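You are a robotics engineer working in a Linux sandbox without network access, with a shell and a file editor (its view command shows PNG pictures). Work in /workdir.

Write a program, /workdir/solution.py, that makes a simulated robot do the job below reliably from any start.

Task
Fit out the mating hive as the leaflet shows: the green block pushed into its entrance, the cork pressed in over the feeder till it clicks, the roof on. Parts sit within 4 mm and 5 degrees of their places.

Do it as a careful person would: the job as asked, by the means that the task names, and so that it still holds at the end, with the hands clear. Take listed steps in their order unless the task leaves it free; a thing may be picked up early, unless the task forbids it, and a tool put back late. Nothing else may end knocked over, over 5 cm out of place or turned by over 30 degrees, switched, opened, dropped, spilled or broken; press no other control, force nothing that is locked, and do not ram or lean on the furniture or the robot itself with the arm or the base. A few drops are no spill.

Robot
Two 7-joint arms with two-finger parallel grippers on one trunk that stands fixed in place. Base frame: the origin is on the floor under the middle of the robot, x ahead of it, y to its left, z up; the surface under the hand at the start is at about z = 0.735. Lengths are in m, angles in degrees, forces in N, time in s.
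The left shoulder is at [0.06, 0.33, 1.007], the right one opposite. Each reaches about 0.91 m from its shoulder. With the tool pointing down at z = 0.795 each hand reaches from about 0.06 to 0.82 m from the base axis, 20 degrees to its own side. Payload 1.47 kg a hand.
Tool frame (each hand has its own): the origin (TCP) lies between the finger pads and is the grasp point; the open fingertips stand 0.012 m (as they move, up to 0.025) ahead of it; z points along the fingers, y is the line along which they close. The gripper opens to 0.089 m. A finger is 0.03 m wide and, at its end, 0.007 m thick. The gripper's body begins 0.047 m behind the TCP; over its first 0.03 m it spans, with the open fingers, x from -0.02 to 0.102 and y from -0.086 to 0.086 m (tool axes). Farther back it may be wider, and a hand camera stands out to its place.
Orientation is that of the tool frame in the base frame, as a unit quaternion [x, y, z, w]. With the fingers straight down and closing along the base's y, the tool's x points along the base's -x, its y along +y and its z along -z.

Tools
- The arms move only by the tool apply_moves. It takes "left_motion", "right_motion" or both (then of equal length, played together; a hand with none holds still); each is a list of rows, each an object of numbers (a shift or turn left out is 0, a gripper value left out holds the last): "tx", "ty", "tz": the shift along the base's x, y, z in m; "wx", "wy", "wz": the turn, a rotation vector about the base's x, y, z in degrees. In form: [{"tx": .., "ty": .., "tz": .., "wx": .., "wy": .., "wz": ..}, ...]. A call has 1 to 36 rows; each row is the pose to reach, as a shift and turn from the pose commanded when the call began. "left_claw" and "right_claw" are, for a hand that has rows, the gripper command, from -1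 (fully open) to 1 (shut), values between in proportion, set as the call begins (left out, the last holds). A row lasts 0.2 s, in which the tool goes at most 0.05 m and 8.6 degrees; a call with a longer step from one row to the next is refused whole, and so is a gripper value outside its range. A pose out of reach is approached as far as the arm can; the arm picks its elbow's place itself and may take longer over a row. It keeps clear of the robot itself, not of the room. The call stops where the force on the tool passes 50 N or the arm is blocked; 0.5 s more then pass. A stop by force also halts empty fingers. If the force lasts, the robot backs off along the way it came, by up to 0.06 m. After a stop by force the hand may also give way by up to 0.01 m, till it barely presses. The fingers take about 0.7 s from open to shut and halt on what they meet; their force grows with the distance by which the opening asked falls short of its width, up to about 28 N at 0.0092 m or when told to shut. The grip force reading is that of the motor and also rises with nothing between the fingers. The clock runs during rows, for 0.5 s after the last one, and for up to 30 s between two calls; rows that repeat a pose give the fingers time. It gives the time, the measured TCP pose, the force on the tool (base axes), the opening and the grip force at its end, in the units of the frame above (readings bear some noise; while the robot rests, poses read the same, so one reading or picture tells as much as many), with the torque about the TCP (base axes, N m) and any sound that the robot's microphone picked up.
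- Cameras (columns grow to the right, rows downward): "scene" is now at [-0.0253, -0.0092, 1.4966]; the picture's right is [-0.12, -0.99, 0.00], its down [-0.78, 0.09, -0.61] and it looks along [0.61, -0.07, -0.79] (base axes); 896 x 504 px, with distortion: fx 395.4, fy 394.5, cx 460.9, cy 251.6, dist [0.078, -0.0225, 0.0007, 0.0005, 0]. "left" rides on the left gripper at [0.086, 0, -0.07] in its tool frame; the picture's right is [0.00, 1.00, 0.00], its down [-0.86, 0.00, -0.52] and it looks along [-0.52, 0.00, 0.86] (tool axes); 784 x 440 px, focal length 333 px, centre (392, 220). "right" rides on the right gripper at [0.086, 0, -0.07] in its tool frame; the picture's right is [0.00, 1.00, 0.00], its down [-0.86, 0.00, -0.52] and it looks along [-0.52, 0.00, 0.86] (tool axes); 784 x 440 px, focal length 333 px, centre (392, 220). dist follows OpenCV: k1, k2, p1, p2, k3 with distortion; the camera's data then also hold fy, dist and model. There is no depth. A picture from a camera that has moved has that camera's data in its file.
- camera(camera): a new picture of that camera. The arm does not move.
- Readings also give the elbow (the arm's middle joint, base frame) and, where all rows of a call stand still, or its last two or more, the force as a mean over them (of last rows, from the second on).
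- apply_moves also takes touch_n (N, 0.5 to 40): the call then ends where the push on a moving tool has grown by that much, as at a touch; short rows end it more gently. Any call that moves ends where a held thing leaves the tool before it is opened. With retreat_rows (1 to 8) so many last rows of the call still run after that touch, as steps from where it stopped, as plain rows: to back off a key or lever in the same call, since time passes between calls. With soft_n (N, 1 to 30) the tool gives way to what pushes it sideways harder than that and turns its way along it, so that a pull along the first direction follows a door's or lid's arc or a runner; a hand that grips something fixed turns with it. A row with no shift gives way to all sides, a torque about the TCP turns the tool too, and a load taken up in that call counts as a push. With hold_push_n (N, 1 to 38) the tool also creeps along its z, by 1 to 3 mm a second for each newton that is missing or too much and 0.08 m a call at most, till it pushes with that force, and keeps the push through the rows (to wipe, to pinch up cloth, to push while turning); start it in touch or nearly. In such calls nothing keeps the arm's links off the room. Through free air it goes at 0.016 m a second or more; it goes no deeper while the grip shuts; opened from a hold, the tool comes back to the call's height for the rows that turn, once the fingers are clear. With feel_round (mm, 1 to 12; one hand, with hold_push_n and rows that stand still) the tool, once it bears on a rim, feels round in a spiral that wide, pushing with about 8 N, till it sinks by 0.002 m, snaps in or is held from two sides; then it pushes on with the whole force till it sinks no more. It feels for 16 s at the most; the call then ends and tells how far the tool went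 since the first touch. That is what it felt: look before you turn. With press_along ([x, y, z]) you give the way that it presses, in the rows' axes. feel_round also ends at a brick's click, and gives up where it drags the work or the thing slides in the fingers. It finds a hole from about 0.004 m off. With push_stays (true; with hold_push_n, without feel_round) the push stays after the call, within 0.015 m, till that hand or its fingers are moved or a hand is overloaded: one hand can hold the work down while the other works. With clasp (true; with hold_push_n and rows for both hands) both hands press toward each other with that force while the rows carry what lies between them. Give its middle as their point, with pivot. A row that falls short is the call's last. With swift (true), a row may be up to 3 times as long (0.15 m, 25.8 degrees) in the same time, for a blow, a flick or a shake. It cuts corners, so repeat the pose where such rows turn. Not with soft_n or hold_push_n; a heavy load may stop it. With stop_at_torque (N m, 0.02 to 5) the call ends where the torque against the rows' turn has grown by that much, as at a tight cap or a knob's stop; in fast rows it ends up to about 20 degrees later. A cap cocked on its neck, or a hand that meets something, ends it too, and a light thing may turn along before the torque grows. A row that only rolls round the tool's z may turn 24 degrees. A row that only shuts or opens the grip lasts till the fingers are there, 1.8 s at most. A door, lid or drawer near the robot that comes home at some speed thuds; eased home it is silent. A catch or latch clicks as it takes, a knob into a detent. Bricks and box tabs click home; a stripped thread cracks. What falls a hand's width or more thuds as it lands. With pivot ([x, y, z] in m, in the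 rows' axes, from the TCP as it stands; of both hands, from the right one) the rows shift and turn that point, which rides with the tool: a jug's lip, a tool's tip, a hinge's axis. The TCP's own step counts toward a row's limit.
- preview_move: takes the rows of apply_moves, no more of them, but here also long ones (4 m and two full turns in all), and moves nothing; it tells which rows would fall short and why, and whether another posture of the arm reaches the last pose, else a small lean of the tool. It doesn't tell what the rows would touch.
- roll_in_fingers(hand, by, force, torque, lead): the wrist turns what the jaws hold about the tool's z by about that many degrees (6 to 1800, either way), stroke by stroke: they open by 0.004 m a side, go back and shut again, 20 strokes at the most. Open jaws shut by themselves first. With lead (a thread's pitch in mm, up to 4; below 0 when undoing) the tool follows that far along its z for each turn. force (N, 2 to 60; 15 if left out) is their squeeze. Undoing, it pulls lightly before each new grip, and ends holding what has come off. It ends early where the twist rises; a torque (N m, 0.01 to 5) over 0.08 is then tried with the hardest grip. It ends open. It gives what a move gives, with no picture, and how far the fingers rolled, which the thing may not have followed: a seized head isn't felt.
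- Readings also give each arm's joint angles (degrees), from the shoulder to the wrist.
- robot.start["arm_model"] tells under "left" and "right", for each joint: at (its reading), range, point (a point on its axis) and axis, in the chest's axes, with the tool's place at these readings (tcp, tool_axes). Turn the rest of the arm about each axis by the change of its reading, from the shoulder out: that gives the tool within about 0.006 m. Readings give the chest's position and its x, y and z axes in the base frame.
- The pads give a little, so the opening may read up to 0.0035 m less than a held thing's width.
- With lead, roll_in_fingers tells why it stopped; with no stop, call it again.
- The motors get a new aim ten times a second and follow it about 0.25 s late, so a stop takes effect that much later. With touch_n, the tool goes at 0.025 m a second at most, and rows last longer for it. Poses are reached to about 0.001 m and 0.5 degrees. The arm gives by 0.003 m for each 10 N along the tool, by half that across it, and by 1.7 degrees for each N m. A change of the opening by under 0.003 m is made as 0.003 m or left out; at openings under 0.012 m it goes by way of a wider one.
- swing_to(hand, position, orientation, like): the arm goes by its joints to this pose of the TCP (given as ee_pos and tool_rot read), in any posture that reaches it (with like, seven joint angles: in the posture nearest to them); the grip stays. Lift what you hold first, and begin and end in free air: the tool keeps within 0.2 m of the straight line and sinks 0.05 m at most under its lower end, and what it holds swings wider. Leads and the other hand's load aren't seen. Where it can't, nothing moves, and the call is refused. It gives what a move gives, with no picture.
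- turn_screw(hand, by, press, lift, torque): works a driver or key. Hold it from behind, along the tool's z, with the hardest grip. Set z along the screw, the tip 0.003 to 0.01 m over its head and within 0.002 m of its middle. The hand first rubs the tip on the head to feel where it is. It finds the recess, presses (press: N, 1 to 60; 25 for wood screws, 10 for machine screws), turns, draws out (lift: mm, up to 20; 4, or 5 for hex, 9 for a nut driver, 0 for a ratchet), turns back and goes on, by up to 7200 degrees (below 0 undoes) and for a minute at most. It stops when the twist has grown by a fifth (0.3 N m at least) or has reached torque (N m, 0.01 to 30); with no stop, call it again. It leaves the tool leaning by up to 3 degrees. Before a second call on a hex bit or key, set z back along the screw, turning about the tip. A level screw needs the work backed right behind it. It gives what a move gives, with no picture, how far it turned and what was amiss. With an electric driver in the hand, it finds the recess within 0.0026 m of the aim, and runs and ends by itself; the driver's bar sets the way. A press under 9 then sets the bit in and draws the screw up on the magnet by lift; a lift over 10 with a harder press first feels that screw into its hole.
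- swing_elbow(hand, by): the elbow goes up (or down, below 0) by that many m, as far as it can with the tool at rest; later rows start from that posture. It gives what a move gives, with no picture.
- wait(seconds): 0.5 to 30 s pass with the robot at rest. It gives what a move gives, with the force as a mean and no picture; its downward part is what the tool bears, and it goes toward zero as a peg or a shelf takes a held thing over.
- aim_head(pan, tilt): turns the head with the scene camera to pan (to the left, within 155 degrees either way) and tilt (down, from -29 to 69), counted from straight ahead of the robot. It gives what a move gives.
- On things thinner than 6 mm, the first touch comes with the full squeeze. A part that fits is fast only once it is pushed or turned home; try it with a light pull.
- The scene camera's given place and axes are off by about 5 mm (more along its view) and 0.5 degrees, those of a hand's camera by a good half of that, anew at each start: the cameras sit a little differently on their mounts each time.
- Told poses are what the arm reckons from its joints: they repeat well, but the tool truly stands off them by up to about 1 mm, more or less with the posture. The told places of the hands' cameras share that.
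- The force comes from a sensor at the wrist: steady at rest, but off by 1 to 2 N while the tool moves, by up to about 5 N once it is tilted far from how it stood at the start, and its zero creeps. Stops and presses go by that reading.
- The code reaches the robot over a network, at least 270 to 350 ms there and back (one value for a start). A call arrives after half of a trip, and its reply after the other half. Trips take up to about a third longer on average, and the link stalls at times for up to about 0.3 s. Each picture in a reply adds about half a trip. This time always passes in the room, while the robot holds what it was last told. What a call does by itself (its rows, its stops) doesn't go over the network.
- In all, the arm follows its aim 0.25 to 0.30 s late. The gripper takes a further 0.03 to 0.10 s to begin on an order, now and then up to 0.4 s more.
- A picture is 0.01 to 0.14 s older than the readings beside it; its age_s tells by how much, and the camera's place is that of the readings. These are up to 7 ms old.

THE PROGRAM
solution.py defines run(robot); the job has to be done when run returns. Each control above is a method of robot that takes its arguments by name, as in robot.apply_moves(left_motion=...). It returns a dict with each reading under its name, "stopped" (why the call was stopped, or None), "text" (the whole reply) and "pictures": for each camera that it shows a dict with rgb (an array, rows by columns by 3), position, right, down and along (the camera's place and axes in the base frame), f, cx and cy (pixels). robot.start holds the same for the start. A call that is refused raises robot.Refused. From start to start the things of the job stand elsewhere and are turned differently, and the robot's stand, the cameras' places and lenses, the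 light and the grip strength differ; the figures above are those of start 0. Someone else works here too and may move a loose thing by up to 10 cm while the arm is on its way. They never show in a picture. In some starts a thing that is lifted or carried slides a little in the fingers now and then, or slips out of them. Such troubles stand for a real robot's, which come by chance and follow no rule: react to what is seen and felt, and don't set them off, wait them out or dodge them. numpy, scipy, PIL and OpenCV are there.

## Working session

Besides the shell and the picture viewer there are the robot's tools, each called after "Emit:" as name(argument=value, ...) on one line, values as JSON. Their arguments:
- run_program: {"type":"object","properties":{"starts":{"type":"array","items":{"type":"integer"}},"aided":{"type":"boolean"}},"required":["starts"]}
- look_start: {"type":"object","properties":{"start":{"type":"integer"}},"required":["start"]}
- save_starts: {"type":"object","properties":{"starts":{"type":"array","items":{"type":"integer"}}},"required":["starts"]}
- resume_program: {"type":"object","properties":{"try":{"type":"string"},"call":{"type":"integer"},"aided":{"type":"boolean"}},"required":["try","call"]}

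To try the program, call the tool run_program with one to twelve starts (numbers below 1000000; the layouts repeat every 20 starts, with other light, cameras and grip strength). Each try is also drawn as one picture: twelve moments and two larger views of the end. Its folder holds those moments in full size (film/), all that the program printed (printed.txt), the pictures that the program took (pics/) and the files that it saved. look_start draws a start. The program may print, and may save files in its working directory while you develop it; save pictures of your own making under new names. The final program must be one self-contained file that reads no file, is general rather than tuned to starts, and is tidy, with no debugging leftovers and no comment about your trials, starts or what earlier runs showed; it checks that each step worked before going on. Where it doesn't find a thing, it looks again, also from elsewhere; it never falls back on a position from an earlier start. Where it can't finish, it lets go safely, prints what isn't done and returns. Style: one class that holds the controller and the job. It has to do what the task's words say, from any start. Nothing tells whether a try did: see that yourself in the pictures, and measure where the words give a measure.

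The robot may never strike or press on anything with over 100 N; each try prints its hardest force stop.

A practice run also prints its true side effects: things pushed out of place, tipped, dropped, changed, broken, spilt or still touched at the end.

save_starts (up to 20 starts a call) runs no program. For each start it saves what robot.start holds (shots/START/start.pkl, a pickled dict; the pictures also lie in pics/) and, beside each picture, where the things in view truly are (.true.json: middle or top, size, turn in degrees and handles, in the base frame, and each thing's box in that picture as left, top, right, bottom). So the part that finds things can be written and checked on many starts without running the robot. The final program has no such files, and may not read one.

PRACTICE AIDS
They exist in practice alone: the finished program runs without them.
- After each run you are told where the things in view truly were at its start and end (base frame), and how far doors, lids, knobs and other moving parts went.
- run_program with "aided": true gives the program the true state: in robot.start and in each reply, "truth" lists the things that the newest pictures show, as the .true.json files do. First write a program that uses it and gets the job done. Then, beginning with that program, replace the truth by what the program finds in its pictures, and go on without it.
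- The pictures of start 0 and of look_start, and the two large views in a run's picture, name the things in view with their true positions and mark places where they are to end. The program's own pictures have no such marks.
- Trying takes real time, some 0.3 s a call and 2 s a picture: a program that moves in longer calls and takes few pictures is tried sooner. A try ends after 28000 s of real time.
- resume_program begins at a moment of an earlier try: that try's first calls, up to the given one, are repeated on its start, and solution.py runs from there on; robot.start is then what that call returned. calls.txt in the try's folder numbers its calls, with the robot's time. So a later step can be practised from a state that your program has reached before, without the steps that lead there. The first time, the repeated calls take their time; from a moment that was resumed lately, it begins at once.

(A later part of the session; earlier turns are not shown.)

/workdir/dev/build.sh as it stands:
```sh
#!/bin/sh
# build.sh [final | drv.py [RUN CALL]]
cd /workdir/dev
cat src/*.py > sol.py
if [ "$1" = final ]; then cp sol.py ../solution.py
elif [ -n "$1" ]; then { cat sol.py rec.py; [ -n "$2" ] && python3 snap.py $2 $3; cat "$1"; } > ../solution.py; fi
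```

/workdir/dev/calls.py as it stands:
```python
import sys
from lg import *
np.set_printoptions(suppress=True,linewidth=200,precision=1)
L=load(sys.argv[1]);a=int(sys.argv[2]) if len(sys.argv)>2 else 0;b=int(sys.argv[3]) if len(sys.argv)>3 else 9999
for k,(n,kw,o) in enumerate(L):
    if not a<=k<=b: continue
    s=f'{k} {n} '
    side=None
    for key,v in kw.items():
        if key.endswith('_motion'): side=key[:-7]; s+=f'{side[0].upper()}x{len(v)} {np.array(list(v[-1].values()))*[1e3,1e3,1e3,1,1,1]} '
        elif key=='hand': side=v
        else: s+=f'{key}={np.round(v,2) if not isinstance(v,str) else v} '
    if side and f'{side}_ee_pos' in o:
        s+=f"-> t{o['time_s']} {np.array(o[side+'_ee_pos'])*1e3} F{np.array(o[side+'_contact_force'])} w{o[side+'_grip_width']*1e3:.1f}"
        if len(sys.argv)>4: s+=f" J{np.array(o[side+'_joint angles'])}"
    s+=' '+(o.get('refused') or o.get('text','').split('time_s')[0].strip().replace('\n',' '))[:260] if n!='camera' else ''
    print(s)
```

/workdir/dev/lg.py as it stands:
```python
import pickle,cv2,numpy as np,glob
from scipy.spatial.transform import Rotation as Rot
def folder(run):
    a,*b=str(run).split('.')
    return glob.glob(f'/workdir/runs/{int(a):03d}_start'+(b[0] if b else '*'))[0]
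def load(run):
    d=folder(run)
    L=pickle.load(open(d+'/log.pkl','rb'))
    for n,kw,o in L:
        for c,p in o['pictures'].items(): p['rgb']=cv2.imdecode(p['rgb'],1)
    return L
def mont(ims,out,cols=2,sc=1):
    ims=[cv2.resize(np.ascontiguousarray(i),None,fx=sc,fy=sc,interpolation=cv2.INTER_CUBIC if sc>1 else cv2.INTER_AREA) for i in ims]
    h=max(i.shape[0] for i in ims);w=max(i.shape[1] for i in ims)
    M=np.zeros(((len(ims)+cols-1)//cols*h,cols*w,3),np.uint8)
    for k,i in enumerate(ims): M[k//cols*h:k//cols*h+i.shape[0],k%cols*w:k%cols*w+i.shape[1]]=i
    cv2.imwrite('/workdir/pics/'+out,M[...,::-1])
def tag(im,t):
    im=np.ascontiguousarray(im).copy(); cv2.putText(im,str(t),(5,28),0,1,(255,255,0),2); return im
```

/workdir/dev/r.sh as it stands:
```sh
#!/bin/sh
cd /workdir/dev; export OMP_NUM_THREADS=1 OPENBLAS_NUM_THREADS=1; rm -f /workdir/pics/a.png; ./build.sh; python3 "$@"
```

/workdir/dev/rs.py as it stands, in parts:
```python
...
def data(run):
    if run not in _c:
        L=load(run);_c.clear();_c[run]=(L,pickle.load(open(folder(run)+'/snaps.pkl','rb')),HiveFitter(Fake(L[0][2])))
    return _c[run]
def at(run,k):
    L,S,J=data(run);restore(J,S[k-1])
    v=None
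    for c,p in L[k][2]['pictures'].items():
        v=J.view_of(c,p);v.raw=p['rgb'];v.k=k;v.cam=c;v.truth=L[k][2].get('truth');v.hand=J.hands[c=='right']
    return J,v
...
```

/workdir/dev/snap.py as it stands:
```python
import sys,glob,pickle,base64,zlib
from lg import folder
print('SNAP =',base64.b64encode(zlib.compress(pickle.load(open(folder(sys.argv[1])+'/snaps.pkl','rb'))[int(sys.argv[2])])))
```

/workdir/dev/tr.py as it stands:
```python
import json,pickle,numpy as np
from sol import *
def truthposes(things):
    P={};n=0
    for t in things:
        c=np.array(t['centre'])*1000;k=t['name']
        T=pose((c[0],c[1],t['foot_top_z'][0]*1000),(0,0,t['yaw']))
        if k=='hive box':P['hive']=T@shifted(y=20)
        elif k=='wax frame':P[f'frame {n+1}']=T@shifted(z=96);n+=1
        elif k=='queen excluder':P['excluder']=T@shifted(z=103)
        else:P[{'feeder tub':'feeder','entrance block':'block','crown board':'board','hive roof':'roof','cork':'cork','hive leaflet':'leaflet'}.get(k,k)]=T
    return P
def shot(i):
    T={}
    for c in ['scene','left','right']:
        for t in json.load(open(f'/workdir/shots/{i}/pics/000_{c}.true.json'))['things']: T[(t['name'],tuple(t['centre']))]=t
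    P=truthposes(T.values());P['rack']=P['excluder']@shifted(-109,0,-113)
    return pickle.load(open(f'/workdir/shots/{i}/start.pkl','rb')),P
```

```bash
cd /workdir/dev; sed -n '/PIN frame 1 \[ 361/,/GIVE UP frame 1/p' ../runs/018_start17/dev.txt | cut -c1-190; python3 calls.py 18.17 259 273 j | cut -c1-330; python3 calls.py 18.17 296 307 j | cut -c1-420
```

```text
   258 t736 PIN frame 1 [ 361.1 -103.2  785. ] [343.2 -172.4 742.7 | 60.0 -74.1 60.8] slant 89 err 1.0 -0.5 -0.8 yaw 11.8 tilt 89 cpu 8
258 t736 survey cpu 23 hive err 1.2 0.7 0.6 yaw 0.4 tilt 0; rack no truth; leaflet err -17.7 0.9 1.6 yaw 0.7 tilt 0; excluder err 1.2 -1.5 1.4 yaw -4.7 tilt 84; frame 1 err 1.0 -0.5 -0.8 yaw
258 t736 PLAN frame 1 : frame 1 left lean 50 cost 13.6 to [329.8 -105.5 831.0 | -0.0 -0.0 -135.0] cpu 1
   261 t755 obs frame 1 moved 0.7 0.1 sh 0.76 col 0.74 n 257 err 0.5 -0.5 -1.0 yaw 12.1 tilt 89
   265 t768 took w6.8 [-0.2  0.2  0.4]
   269 t779 held [0.6 0.2 0.9 | -0.0 -0.3 0.0] w6.8 err 0.3 1.1 0.2 yaw 0.1 tilt 0
!! SETBACK 271 the frame 1 can't be set down there
   HEARD 272 thud
   STOP 272 stopped in row 4 (left hand): the held thing left the tool; the commanded pose is now the measured one
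!! SETBACK 272 the frame 1 slipped out of the fingers
   295 t842 PIN frame 1 [ 409.9 -145.2  785. ] [390.6 -101.9 743.0 | -50.8 -78.6 -51.5] slant 89 err 1.2 0.3 -0.5 yaw -7.8 tilt 89 cpu 8
295 t842 survey cpu 22 hive err 1.2 0.9 0.7 yaw 0.4 tilt 0; rack no truth; leaflet err -17.7 0.9 1.6 yaw 0.7 tilt 0; excluder err 0.6 -1.9 1.5 yaw -4.1 tilt 84; frame 1 err 1.2 0.3 -0.5 yaw 
295 t842 PLAN frame 1 : frame 1 left lean 50 cost 12.5 to [354.8 -105.5 831.0 | -0.0 -0.0 -135.0] cpu 1
   298 t863 obs frame 1 moved 1.0 0.1 sh 0.86 col 0.78 n 285 err 0.1 0.1 -0.3 yaw -7.7 tilt 89
   302 t877 took w6.8 [-0.1 -0.1  0.3]
   REFUSED 306 swing_to it found no way there; nothing moved
!! SETBACK 306 the arm doesn't get there
312 t896 survey cpu 2 hive err 1.5 -0.1 0.9 yaw 0.4 tilt 0; rack no truth; leaflet err -17.7 0.9 1.6 yaw 0.7 tilt 0; excluder err 0.6 -1.7 1.7 yaw -4.2 tilt 84; frame 1 err -0.2 0.4 0.9 yaw 
312 t896 PLAN frame 1 : frame 1 left lean 50 cost 5.8 to [354.8 -105.5 831.0 | -0.0 -0.0 -135.0] cpu 1
!! SETBACK 317 the arm doesn't get there
   REFUSED 321 swing_to it found no way there; nothing moved
!! SETBACK 321 the arm doesn't get there
328 t941 survey cpu 2 hive err 1.6 -0.1 1.0 yaw 0.4 tilt 0; rack no truth; leaflet err -17.7 0.9 1.6 yaw 0.7 tilt 0; excluder err 0.9 -1.8 1.9 yaw -4.3 tilt 84; frame 1 err -0.2 -0.3 4.4 yaw
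328 t941 PLAN frame 1 : frame 1 left lean 50 cost 5.8 to [354.8 -105.5 831.0 | -0.0 -0.0 -135.0] cpu 1
!! SETBACK 333 the arm doesn't get there
339 t965 survey cpu 3 hive err 1.7 -0.2 1.0 yaw 0.4 tilt 0; rack no truth; leaflet err -17.7 0.9 1.6 yaw 0.7 tilt 0; excluder err 1.0 -2.0 2.1 yaw -4.4 tilt 84; frame 1 err -0.6 -0.3 3.4 yaw
339 t965 PLAN frame 1 : frame 1 left lean 50 cost 5.8 to [354.8 -105.5 831.0 | -0.0 -0.0 -135.0] cpu 1
!! SETBACK 344 the arm doesn't get there
!! SETBACK GIVE UP frame 1 the arm doesn't get there
259 apply_moves right_claw=-1.0 Rx18 [ -30.6 -426.7  176.6    0.     0.  -120. ] -> t749.7 [ 330.  -529.8 1079.7] F[ 0.1  0.3 -0.2] w88.9 J[-21.8 -28.2 -11.1 124.4  -5.2  83.6 -31.1] 
260 apply_moves left_claw=-1.0 Lx19 [ -20.5 -649.8 -172.5   26.7  -33.1   74.9] -> t755.4 [ 308.5 -121.1  909.6] F[-0.2  0.4  0.1] w88.9 J[-88.8 -44.7 147.8  71.2  -2.8 100.2 139.1] 
261 camera camera=left 
262 apply_moves left_claw=0.55 Lx4 [ -3.7 -15.5  -0.4   0.   -0.   -0.1] -> t757.8 [ 304.8 -135.9  908.8] F[-0.2  0.2  0.3] w20.0 J[-89.5 -48.2 147.8  65.4  -1.4 102.8 139. ] 
263 apply_moves touch_n=4.0 Lx24 [   0.    -0.  -115.6    0.     0.    -0. ] -> t763.5 [ 305.2 -136.   792.8] F[-0.4  0.2  0.4] w19.5 J[-87.8 -56.9 146.4  71.6   4.4  90.  140.5] 
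264 apply_moves touch_n=4.0 Lx13 [  3.3  15.5 -19.3   0.    0.   -0. ] -> t767.0 [ 308.9 -120.6  773.8] F[-0.2  0.2  0.3] w20.0 J[-86.7 -56.2 145.5  77.2   4.9  85.6 140.1] 
265 apply_moves left_claw=1.0 Lx1 [ 0.  0.  0.  0.  0. -0.] -> t768.4 [ 308.9 -120.7  773.7] F[-0.2  0.2  0.4] w6.8 J[-86.7 -56.2 145.5  77.2   4.9  85.5 140.1] 
266 apply_moves Lx8 [  0.    0.  143.8   0.    0.   -0. ] -> t770.9 [ 308.5 -120.8  917.4] F[-0.3  0.1 -0.2] w6.8 J[-85.3 -46.  141.5  70.6   0.5 101.1 136.3] 
267 apply_moves Lx24 [  22.5  -30.5   22.9    7.6   95.4 -137.7] -> t776.8 [ 330.8 -151.4  940.5] F[-0.2  0.2  0. ] w6.8 J[-99.2 -48.4 149.8  55.    7.3 106.9 -31.6] 
268 apply_moves Lx7 [  6.7  -8.7 -10.2  19.4  -7.4 -47.6] -> t779.1 [ 338.  -160.   930.1] F[ 0.   0.1 -0.1] w6.8 J[-82.  -44.1 148.1  75.3 -22.5  89.1 -60.5] 
269 camera camera=left 
270 apply_moves Lx1 [ 1.1 -0.1  0.9 -0.2  0.2 -0. ] -> t780.9 [ 338.5 -159.7  931.4] F[-0.3 -0.1  0. ] w6.8 J[-82.  -44.  148.   75.3 -22.4  89.1 -60.6] 
271 apply_moves touch_n=3 Lx27 [   0.     0.  -133.9    0.     0.     0. ] -> t785.2 [ 338.4 -160.1  861.2] F[-0.3 -0.1  0. ] w6.8 J[-96.3 -45.2 169.7  77.7 -34.2  87.  -49.1] 
272 apply_moves Lx4 [ 0.   0.  68.7  0.  -0.   0. ] -> t787.1 [ 338.9 -160.   929.8] F[-0.2  0.   0.1] w0.0 J[-84.9 -42.9 152.6  75.3 -25.2  89.6 -58.8] 
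273 apply_moves left_claw=-1.0 Lx20 [ -7.7 689.7 150.  -57.5 -23.9 124.6] -> t792.9 [ 332.   528.3 1079.1] F[-0.2  0.   0.2] w88.9 J[-133.2   57.7  132.6  120.9  -39.8  102.5    6.5] 
296 apply_moves right_claw=-1.0 Rx18 [ -80.  -384.9  176.7   -0.    -0.  -120. ] -> t856.8 [ 328.6 -529.8 1080.2] F[-0.1  0.2 -0.2] w88.9 J[-36.2 -27.7  -0.4 124.5  -0.1  83.4 -36.8] 
297 apply_moves left_claw=-1.0 Lx20 [  38.9 -690.6 -172.5  -22.5  -34.9  -63.2] -> t863.0 [ 369.6 -159.8  906.7] F[-0.2 -0.1  0.2] w88.9 J[-79.1 -14.7 140.7 126.1  74.2   9.8 -70.6] 
298 camera camera=left 
299 apply_moves left_claw=0.55 Lx4 [-7.7 14.1  0.2 -0.   0.  -0.1] -> t866.1 [ 361.1 -145.6  906.9] F[-0.3 -0.3  0.2] w19.5 J[-77.7 -11.5 140.3 129.5  74.7   7.8 -71.9] 
300 apply_moves touch_n=4.0 Lx23 [   0.     0.  -114.9   -0.     0.     0. ] -> t871.6 [ 361.  -146.2  792.4] F[-0.3 -0.1  0.2] w19.5 J[ -82.6  -30.8  143.5  122.2  120.2   16.7 -110.4] 
301 apply_moves touch_n=4.0 Lx13 [  6.5 -14.5 -19.3  -0.    0.    0. ] -> t875.1 [ 367.8 -160.7  773.3] F[-0.6 -0.1  1.3] w19.5 J[ -83.2  -36.4  143.4  118.4  121.8   18.8 -109.6] 
302 apply_moves left_claw=1.0 Lx1 [ 0.  0.  0. -0.  0.  0.] -> t876.7 [ 367.9 -160.6  773.3] F[-0.1 -0.1  0.3] w6.8 J[ -83.2  -36.4  143.4  118.4  121.8   18.8 -109.5] 
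303 apply_moves Lx8 [  0.    0.  141.9  -0.    0.    0. ] -> t879.2 [ 367.4 -160.   914.4] F[-0.2 -0.1  0.1] w6.8 J[-77.5 -13.4 139.2 126.8  70.5   9.5 -67.2] 
304 apply_moves Lx20 [-65.5  64.6  13.5  92.5 -17.1 -53.7] -> t884.2 [304.6 -97.6 930.5] F[-0.2 -0.4 -0.1] w6.8 J[-61.  -36.9 127.2  96.7 -13.8  81.3 -61.2] 
305 apply_moves Lx2 [ 0.  0. 60.  0.  0. -0.] -> t885.5 [304.  -97.9 990.1] F[-0.3 -0.1 -0.3] w6.8 J[-60.2 -33.  125.7  91.9 -16.5  88.4 -63.9] 
306 swing_to position=[ 0.3 -0.1  1. ] orientation=[-0.3  0.8  0.2  0.4] like=[ 60.4   0.    0.  110.    0.   70.  -74.6]  it found no way there; nothing moved
307 apply_moves Lx13 [ 95.6 427.5 -59.7   0.    0.1 -47.3] -> t889.8 [399.5 329.4 930. ] F[-0.1 -0.4  0. ] w6.8 J[  -6.4  -43.2  -16.1  180.5  -61.2   -6.6 -139.5] 
```

```bash
cd /workdir/dev; cat > y.py <<'E'
from rs import *
ims=[]
for run,ks in (('18.9',(187,189,191)),('18.13',(67,69,71)),('18.17',(123,125,127)),('18.7',(364,366,368))):
    for k in ks:
        L,S,J=data(run)
        while not L[k][2]['pictures']: k-=1
        J,v=at(run,k);ims.append(tag(v.raw,f'{run} {k}'))
mont(ims,'a.png',3,0.8)
E
./r.sh y.py
```

```text
(no output)
```

View /workdir/pics/a.png

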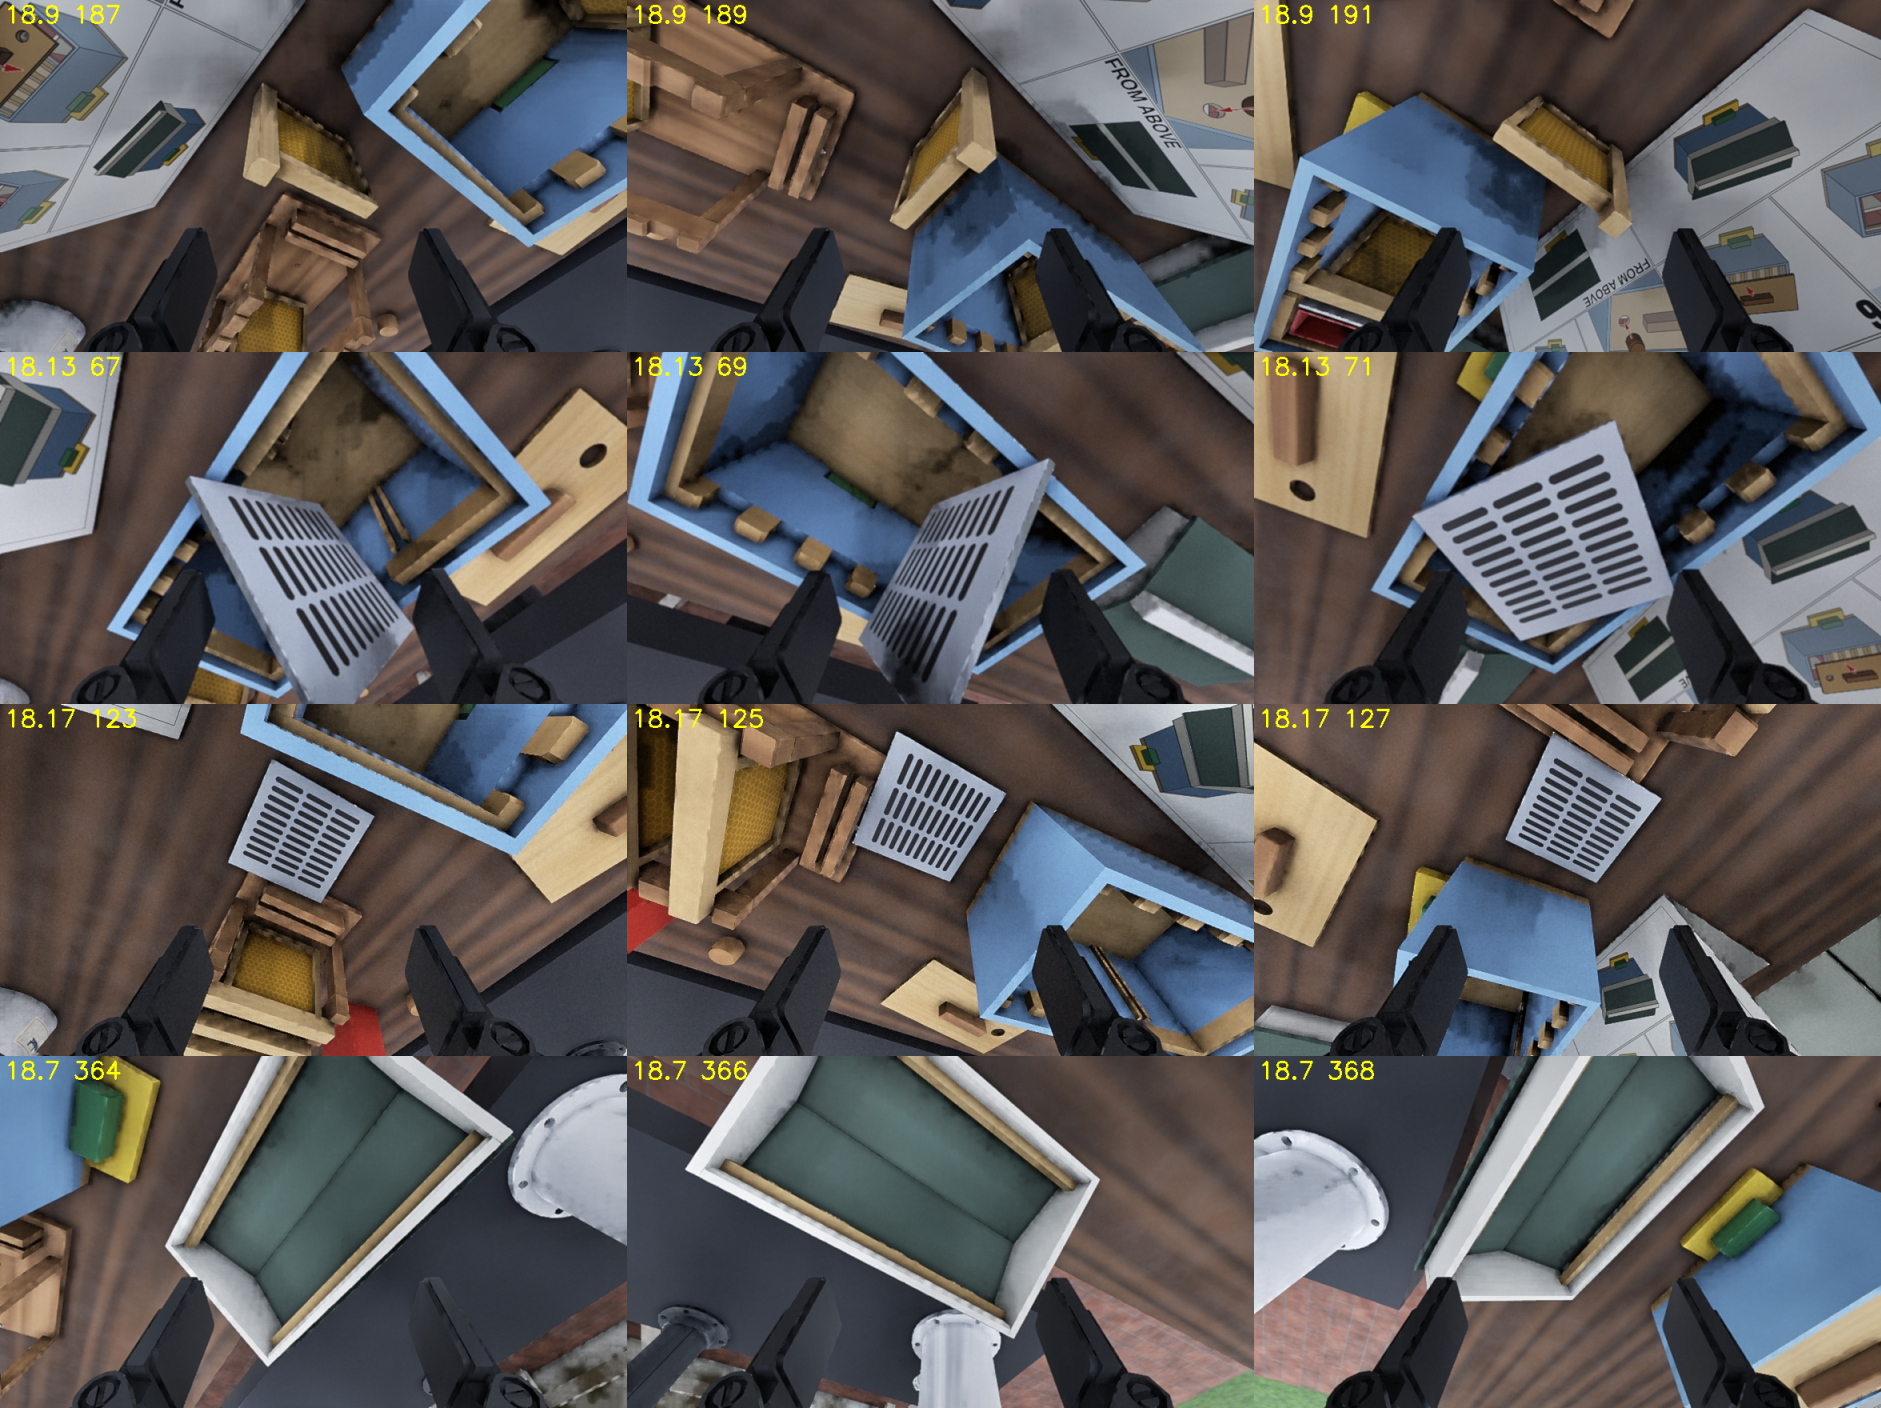

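```bash
cd /workdir/dev; wc -l src/*; cat build.sh
```

```text
  135 src/10_geometry.py
  130 src/20_shapes.py
  393 src/30_vision.py
  169 src/40_reach.py
  842 src/50_job.py
 1669 total
#!/bin/sh
# build.sh [final | drv.py [RUN CALL]]
cd /workdir/dev
cat src/*.py > sol.py
if [ "$1" = final ]; then cp sol.py ../solution.py
elif [ -n "$1" ]; then { cat sol.py rec.py; [ -n "$2" ] && python3 snap.py $2 $3; cat "$1"; } > ../solution.py; fi
```

```bash
cd /workdir/dev; cat src/10_geometry.py src/20_shapes.py
```

```text
"""Fits out the mating hive: entrance block, queen excluder, feeder, frames, crown board, cork, roof.

Every thing has a model made of convex solids. The models are matched to the pictures to find the
things, and they are used to choose grasps that leave room for the hand. Lengths are in mm, angles
in degrees, forces in N; a pose is a 4 x 4 matrix.
"""
from contextlib import suppress
from functools import cache
from itertools import combinations, islice, product
from types import SimpleNamespace as Record

import cv2
import numpy as np
from numpy.linalg import inv, norm
from scipy.spatial import ConvexHull
from scipy.spatial.transform import Rotation


# ---------------------------------------------------------------- geometry

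def pose(shift=(0, 0, 0), turn=(0, 0, 0)):
    """The pose with this origin and this rotation vector."""
    matrix = np.eye(4)
    matrix[:3, :3] = cv2.Rodrigues(np.radians(turn, dtype=float))[0]
    matrix[:3, 3] = shift
    return matrix


def shifted(x=0, y=0, z=0):
    return pose((x, y, z))


def turned(x=0, y=0, z=0):
    return pose(turn=(x, y, z))


def turn_of(matrix):
    return Rotation.from_matrix(matrix[:3, :3]).as_rotvec(degrees=True)


def yaw_of(matrix):
    return np.degrees(np.arctan2(matrix[1, 0], matrix[0, 0]))


def slant(matrix):
    """The angle between a pose's z axis and the vertical."""
    return np.degrees(np.arccos(np.clip(matrix[2, 2], -1, 1)))


def apart(a, b):
    """The distance and the angle between two poses."""
    return norm(a[:3, 3] - b[:3, 3]), norm(turn_of(inv(a) @ b))


def near(a, b, distance, angle):
    return bool(norm(a[:3, 3] - b[:3, 3]) < distance and apart(a, b)[1] < angle)


def changed(record, **fields):
    return Record(**{**vars(record), **fields})


def carried(matrix, points):
    return np.asarray(points, float) @ matrix[:3, :3].T + matrix[:3, 3]


def unit(vectors):
    return vectors / (norm(vectors, axis=-1, keepdims=True) + 1e-12)


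def box(x, y, z):
    """Corners of a box; each extent is a pair of limits or a half width."""
    return np.array(list(product(*[(-e, e) if np.isscalar(e) else e for e in (x, y, z)])), float)


def drum(radius, z, x=0):
    """Corners of an upright cylinder between the two heights z."""
    angles = np.radians(np.arange(0, 360, 15))
    return np.array([(x + radius * np.cos(a), radius * np.sin(a), h) for a in angles for h in z])


def make_shape(solids, spacing=3.0):
    """Turns (colour, corners) solids into face planes and points along the edges."""
    planes, colours, owner, points, tangents = [], [], [], [], []
    for index, (colour, corners) in enumerate(solids):
        faces = ConvexHull(corners).equations
        faces = faces[np.unique(faces.round(4) + 0.0, axis=0, return_index=True)[1]]
        planes += list(faces)
        colours += [list(COLOURS).index(colour)] * len(faces)
        owner += [index] * len(faces)
        on_face = np.abs(corners @ faces[:, :3].T + faces[:, 3]) < 1e-3
        for a, b in combinations(range(len(corners)), 2):
            if np.sum(on_face[a] & on_face[b]) >= 2:
                edge = corners[b] - corners[a]
                count = max(1, round(norm(edge) / spacing))
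                points += [corners[a] + edge * (k + 0.5) / count for k in range(count)]
                tangents += [unit(edge)] * count
    planes, corners = np.array(planes), np.vstack([corners for _, corners in solids])
    low, high = corners.min(0), corners.max(0)
    return Record(normals=planes[:, :3], offsets=-planes[:, 3], colours=np.array(colours),
                  owner=np.array(owner), first=np.searchsorted(owner, range(len(solids))),
                  points=np.array(points), tangents=np.array(tangents), corners=corners,
                  low=low, high=high, middle=(low + high) / 2)


def cast(shape, in_camera, rays):
    """Depth at which each camera ray meets the shape (or inf), and the face it meets (or -1)."""
    to_shape = inv(in_camera)
    origin, rays = to_shape[:3, 3], rays @ to_shape[:3, :3].T + 1e-9
    depth, face = np.full(len(rays), np.inf), np.full(len(rays), -1)
    bounds = np.sort([(shape.low - origin) / rays, (shape.high - origin) / rays], axis=0)
    near = np.flatnonzero(np.maximum(bounds[0].max(1), 0) < bounds[1].min(1))
    if len(near):
        slope = rays[near] @ shape.normals.T + 1e-12
        cross = (shape.offsets - shape.normals @ origin) / slope
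        inward = np.where(slope < 0, cross, -np.inf)
        enter = np.maximum.reduceat(inward, shape.first, axis=1)
        leave = np.minimum.reduceat(np.where(slope > 0, cross, np.inf), shape.first, axis=1)
        enter[(enter >= leave) | (enter <= 0)] = np.inf
        depth[near] = enter.min(1)
        face[near] = np.where(shape.owner == enter.argmin(1)[:, None], inward, -np.inf).argmax(1)
        face[np.isinf(depth)] = -1
    return depth, face


def room(points, shape, where, enough=25.0):
    """How far the nearest of the points keeps from a shape, up to `enough`."""
    local = (points - where[:3, 3]) @ where[:3, :3]
    local = local[np.all((local > shape.low - enough) & (local < shape.high + enough), axis=1)]
    if not len(local):
        return enough
    outside = np.maximum.reduceat(local @ shape.normals.T - shape.offsets, shape.first, axis=1)
    return min(enough, outside.min())


# ---------------------------------------------------------------- the things

# Mean and spread of each colour's tint: red over green, blue over green and lightness (see tint_of).
COLOURS = {
    "blue": ((-0.47, 0.54, 0.0), (0.11, 0.13, 1.3)),
    "red": ((1.9, -0.14, -1.0), (0.42, 0.14, 0.9)),
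    "green": ((-0.93, -0.54, -0.7), (0.17, 0.14, 0.9)),
    "yellow": ((0.28, -1.39, -0.1), (0.09, 0.2, 0.9)),
    "felt": ((-0.33, -0.01, -0.5), (0.07, 0.06, 0.45)),
    "pine": ((0.32, -0.48, 0.4), (0.08, 0.08, 1.1)),
    "ply": ((0.29, -0.44, -0.4), (0.07, 0.08, 1.0)),
    "beech": ((0.5, -0.43, -0.3), (0.07, 0.08, 1.0)),
    "cork": ((0.49, -0.48, 0.1), (0.07, 0.07, 0.8)),
    "wax": ((0.58, -1.3, -1.0), (0.12, 0.3, 0.8)),
    "steel": ((-0.06, 0.15, 0.2), (0.11, 0.14, 1.4)),
    "white": ((-0.04, 0.04, 0.7), (0.1, 0.1, 0.9)),
    "black": ((-0.05, 0.12, -1.5), (0.1, 0.1, 0.5)),
    "hole": ((0.3, -0.15, -1.7), (0.3, 0.18, 0.55)),
    "table": ((0.34, -0.15, -0.8), (0.08, 0.06, 0.45)),
}
COLOUR_MEANS, COLOUR_SPREADS = np.transpose(list(COLOURS.values()), (1, 0, 2))

TABLE = 735
# The hive's x runs toward the feeder's bay, and the entrance is in the wall at -y.
RIM, LEDGE, FLOOR = 126, 118, 12
ENTRANCE_X, RAILS_X, FEEDER_X, HOLE_X = -35, 45, 76.5, 77
HIVE_NOTCHES = (19, -15, -49, -83)
RACK_NOTCHES = (63, 21, -21, -63)


def hive_solids():
    door = (ENTRANCE_X - 25, ENTRANCE_X + 25)
    solids = [("ply", box(114, 68, (0, FLOOR))),
              ("yellow", box((-85, 15), (-108, -68), (0, FLOOR))),
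              ("blue", box((-114, door[0]), (-68, -52), (FLOOR, 102))),
              ("blue", box(door, (-68, -52), (31, 102))),
              ("blue", box((door[1], 114), (-68, -52), (FLOOR, 102))),
              ("blue", box(114, (52, 68), (FLOOR, 102)))]
    teeth = np.reshape(sorted([-107, 107] + [x + e for x in HIVE_NOTCHES for e in (-9, 9)]), (-1, 2))
    for side in (-1, 1):
        ledge = (52 * side, 61 * side)
        solids += [("blue", box((102 * side, 114 * side), 52, (FLOOR, 102))),
                   ("blue", box((107 * side, 114 * side), 61, (102, RIM))),
                   ("blue", box(114, (61 * side, 68 * side), (102, RIM))),
                   ("ply", box((102 * side, 107 * side), 52, (102, LEDGE)))]
        solids += [("ply", box((RAILS_X + 3 * s, RAILS_X + 6.5 * s), (47 * side, 52 * side), (FLOOR, 102)))
                   for s in (-1, 1)]
        solids += [("ply", np.vstack([box((a, b), ledge, (102, LEDGE - 2)),
                                      box((a + 2, b - 2), ledge, [LEDGE])])) for a, b in teeth]
    return solids


def frame_solids():
    return [("pine", box(8, 60, (-14, 0))), ("pine", box(7, 40.5, (-96, -91))),
            ("pine", box(7, (-47, -40.5), (-96, -14))), ("pine", box(7, (40.5, 47), (-96, -14))),
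            ("wax", box(1, 40.5, (-91, -14)))]


def excluder_solids():
    return [("steel", box(2, 51, (-103, 0)))]


def rack_solids():
    solids = [("beech", box((-88, 131), 66, (0, 10)))]
    teeth = np.reshape(sorted([-87, 87] + [x + e for x in RACK_NOTCHES for e in (-10.5, 10.5)]), (-1, 2))
    for side in (-1, 1):
        rail = (52 * side, 66 * side)
        solids += [("beech", box(87, rail, (85, 100))),
                   ("beech", box((109 + 4.5 * side, 109 + 14 * side), 45, (10, 35)))]
        solids += [("beech", box(tuple(x), rail, (100, 104))) for x in teeth]
        solids += [("beech", box(tuple(x), rail, (10, 85))) for x in teeth[[0, -1]]]
    return solids


def feeder_solids():
    solids = [("red", box(20, 47, (0, 3))), ("white", box(20, 5, (58, 102)))]
    for side in (-1, 1):
        solids += [("red", box((20 * side, 23 * side), 50, (0, 102))),
                   ("red", box(20, (47 * side, 50 * side), (0, 102)))]
    return solids


def block_solids():
    return [("green", np.vstack([box(29, (-19, 3), (0.9, 21.1)), box(29, (-18.1, 2.1), (0, 22))])),
            ("green", np.vstack([box(24, (2, 17.5), (0, 18)), box(22, [19], (1.5, 16.5))]))]


def board_solids():
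    return [("pine", box(106, 60, (0, 6))), ("beech", box(40, 9, (6, 24))),
            ("hole", drum(11, (1, 6.02), HOLE_X))]


def cork_solids():
    return [("cork", np.vstack([drum(15, (6, 22.5)), drum(13.6, [24])])), ("cork", drum(10.5, (0, 6)))]


def roof_solids():
    solids = [("white", np.vstack([box(123, 77, (0, 34)), box(123, [0], [58])])),
              ("white", box(128, 9, (60, 82)))]
    return solids + [("felt", np.vstack([box(128, [0], (59, 63)), box(128, [y], (33.5, 37.5))]))
                     for y in (-83, 83)]


def leaflet_solids():
    return [("white", np.vstack([box(210, (-97, -92), [4]), box(210, (53, 58), [265])]))]


def fingertip(opening):
    """How far the fingertips stand ahead of the TCP; the fingers swing on links 55 long."""
    return np.sqrt(55 ** 2 - (opening / 2 - 8.9) ** 2) - 30.5


def finger_solids(opening):
    """For each finger its pad, plate, rib, joint and link; the link's knuckle swings out as the fingers shut."""
    out, back = 54.5 - 0.133 * opening, -65 - 0.18 * opening
    link = np.vstack([box(9, (8, 22), [-50]), box(9, [out], (back - 3, back + 5)), box(9, [out - 28], [back - 20])])
    pieces = (box(15.2, (0.4, 2), (-38, -0.5)), box(16.3, (2, 6.9), (-37, -2.7)),
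              box(10.8, (6.9, 12), (-45, -11)), box(17, (5, 19), (-54, -38)), link)
    return [("black", (corners + (0, opening / 2, fingertip(opening))) * (1, side, 1))
            for side in (-1, 1) for corners in pieces]


def wrist_solids():
    """The gripper's body, the wrist and its bulge behind it, and the hand camera on its bracket."""
    return [("white", np.vstack([box(20, 50, [-47]), box(25, 52, [-85]), drum(37, [-150])])),
            ("white", drum(39, (-290, -150))),
            ("white", box((-54, -20), 19, (-150, -82))),
            ("black", np.vstack([box([20], 22, (-110, -67)), box([97], 15, (-100, -66)),
                                 box([105], 15, (-95, -82))]))]
```

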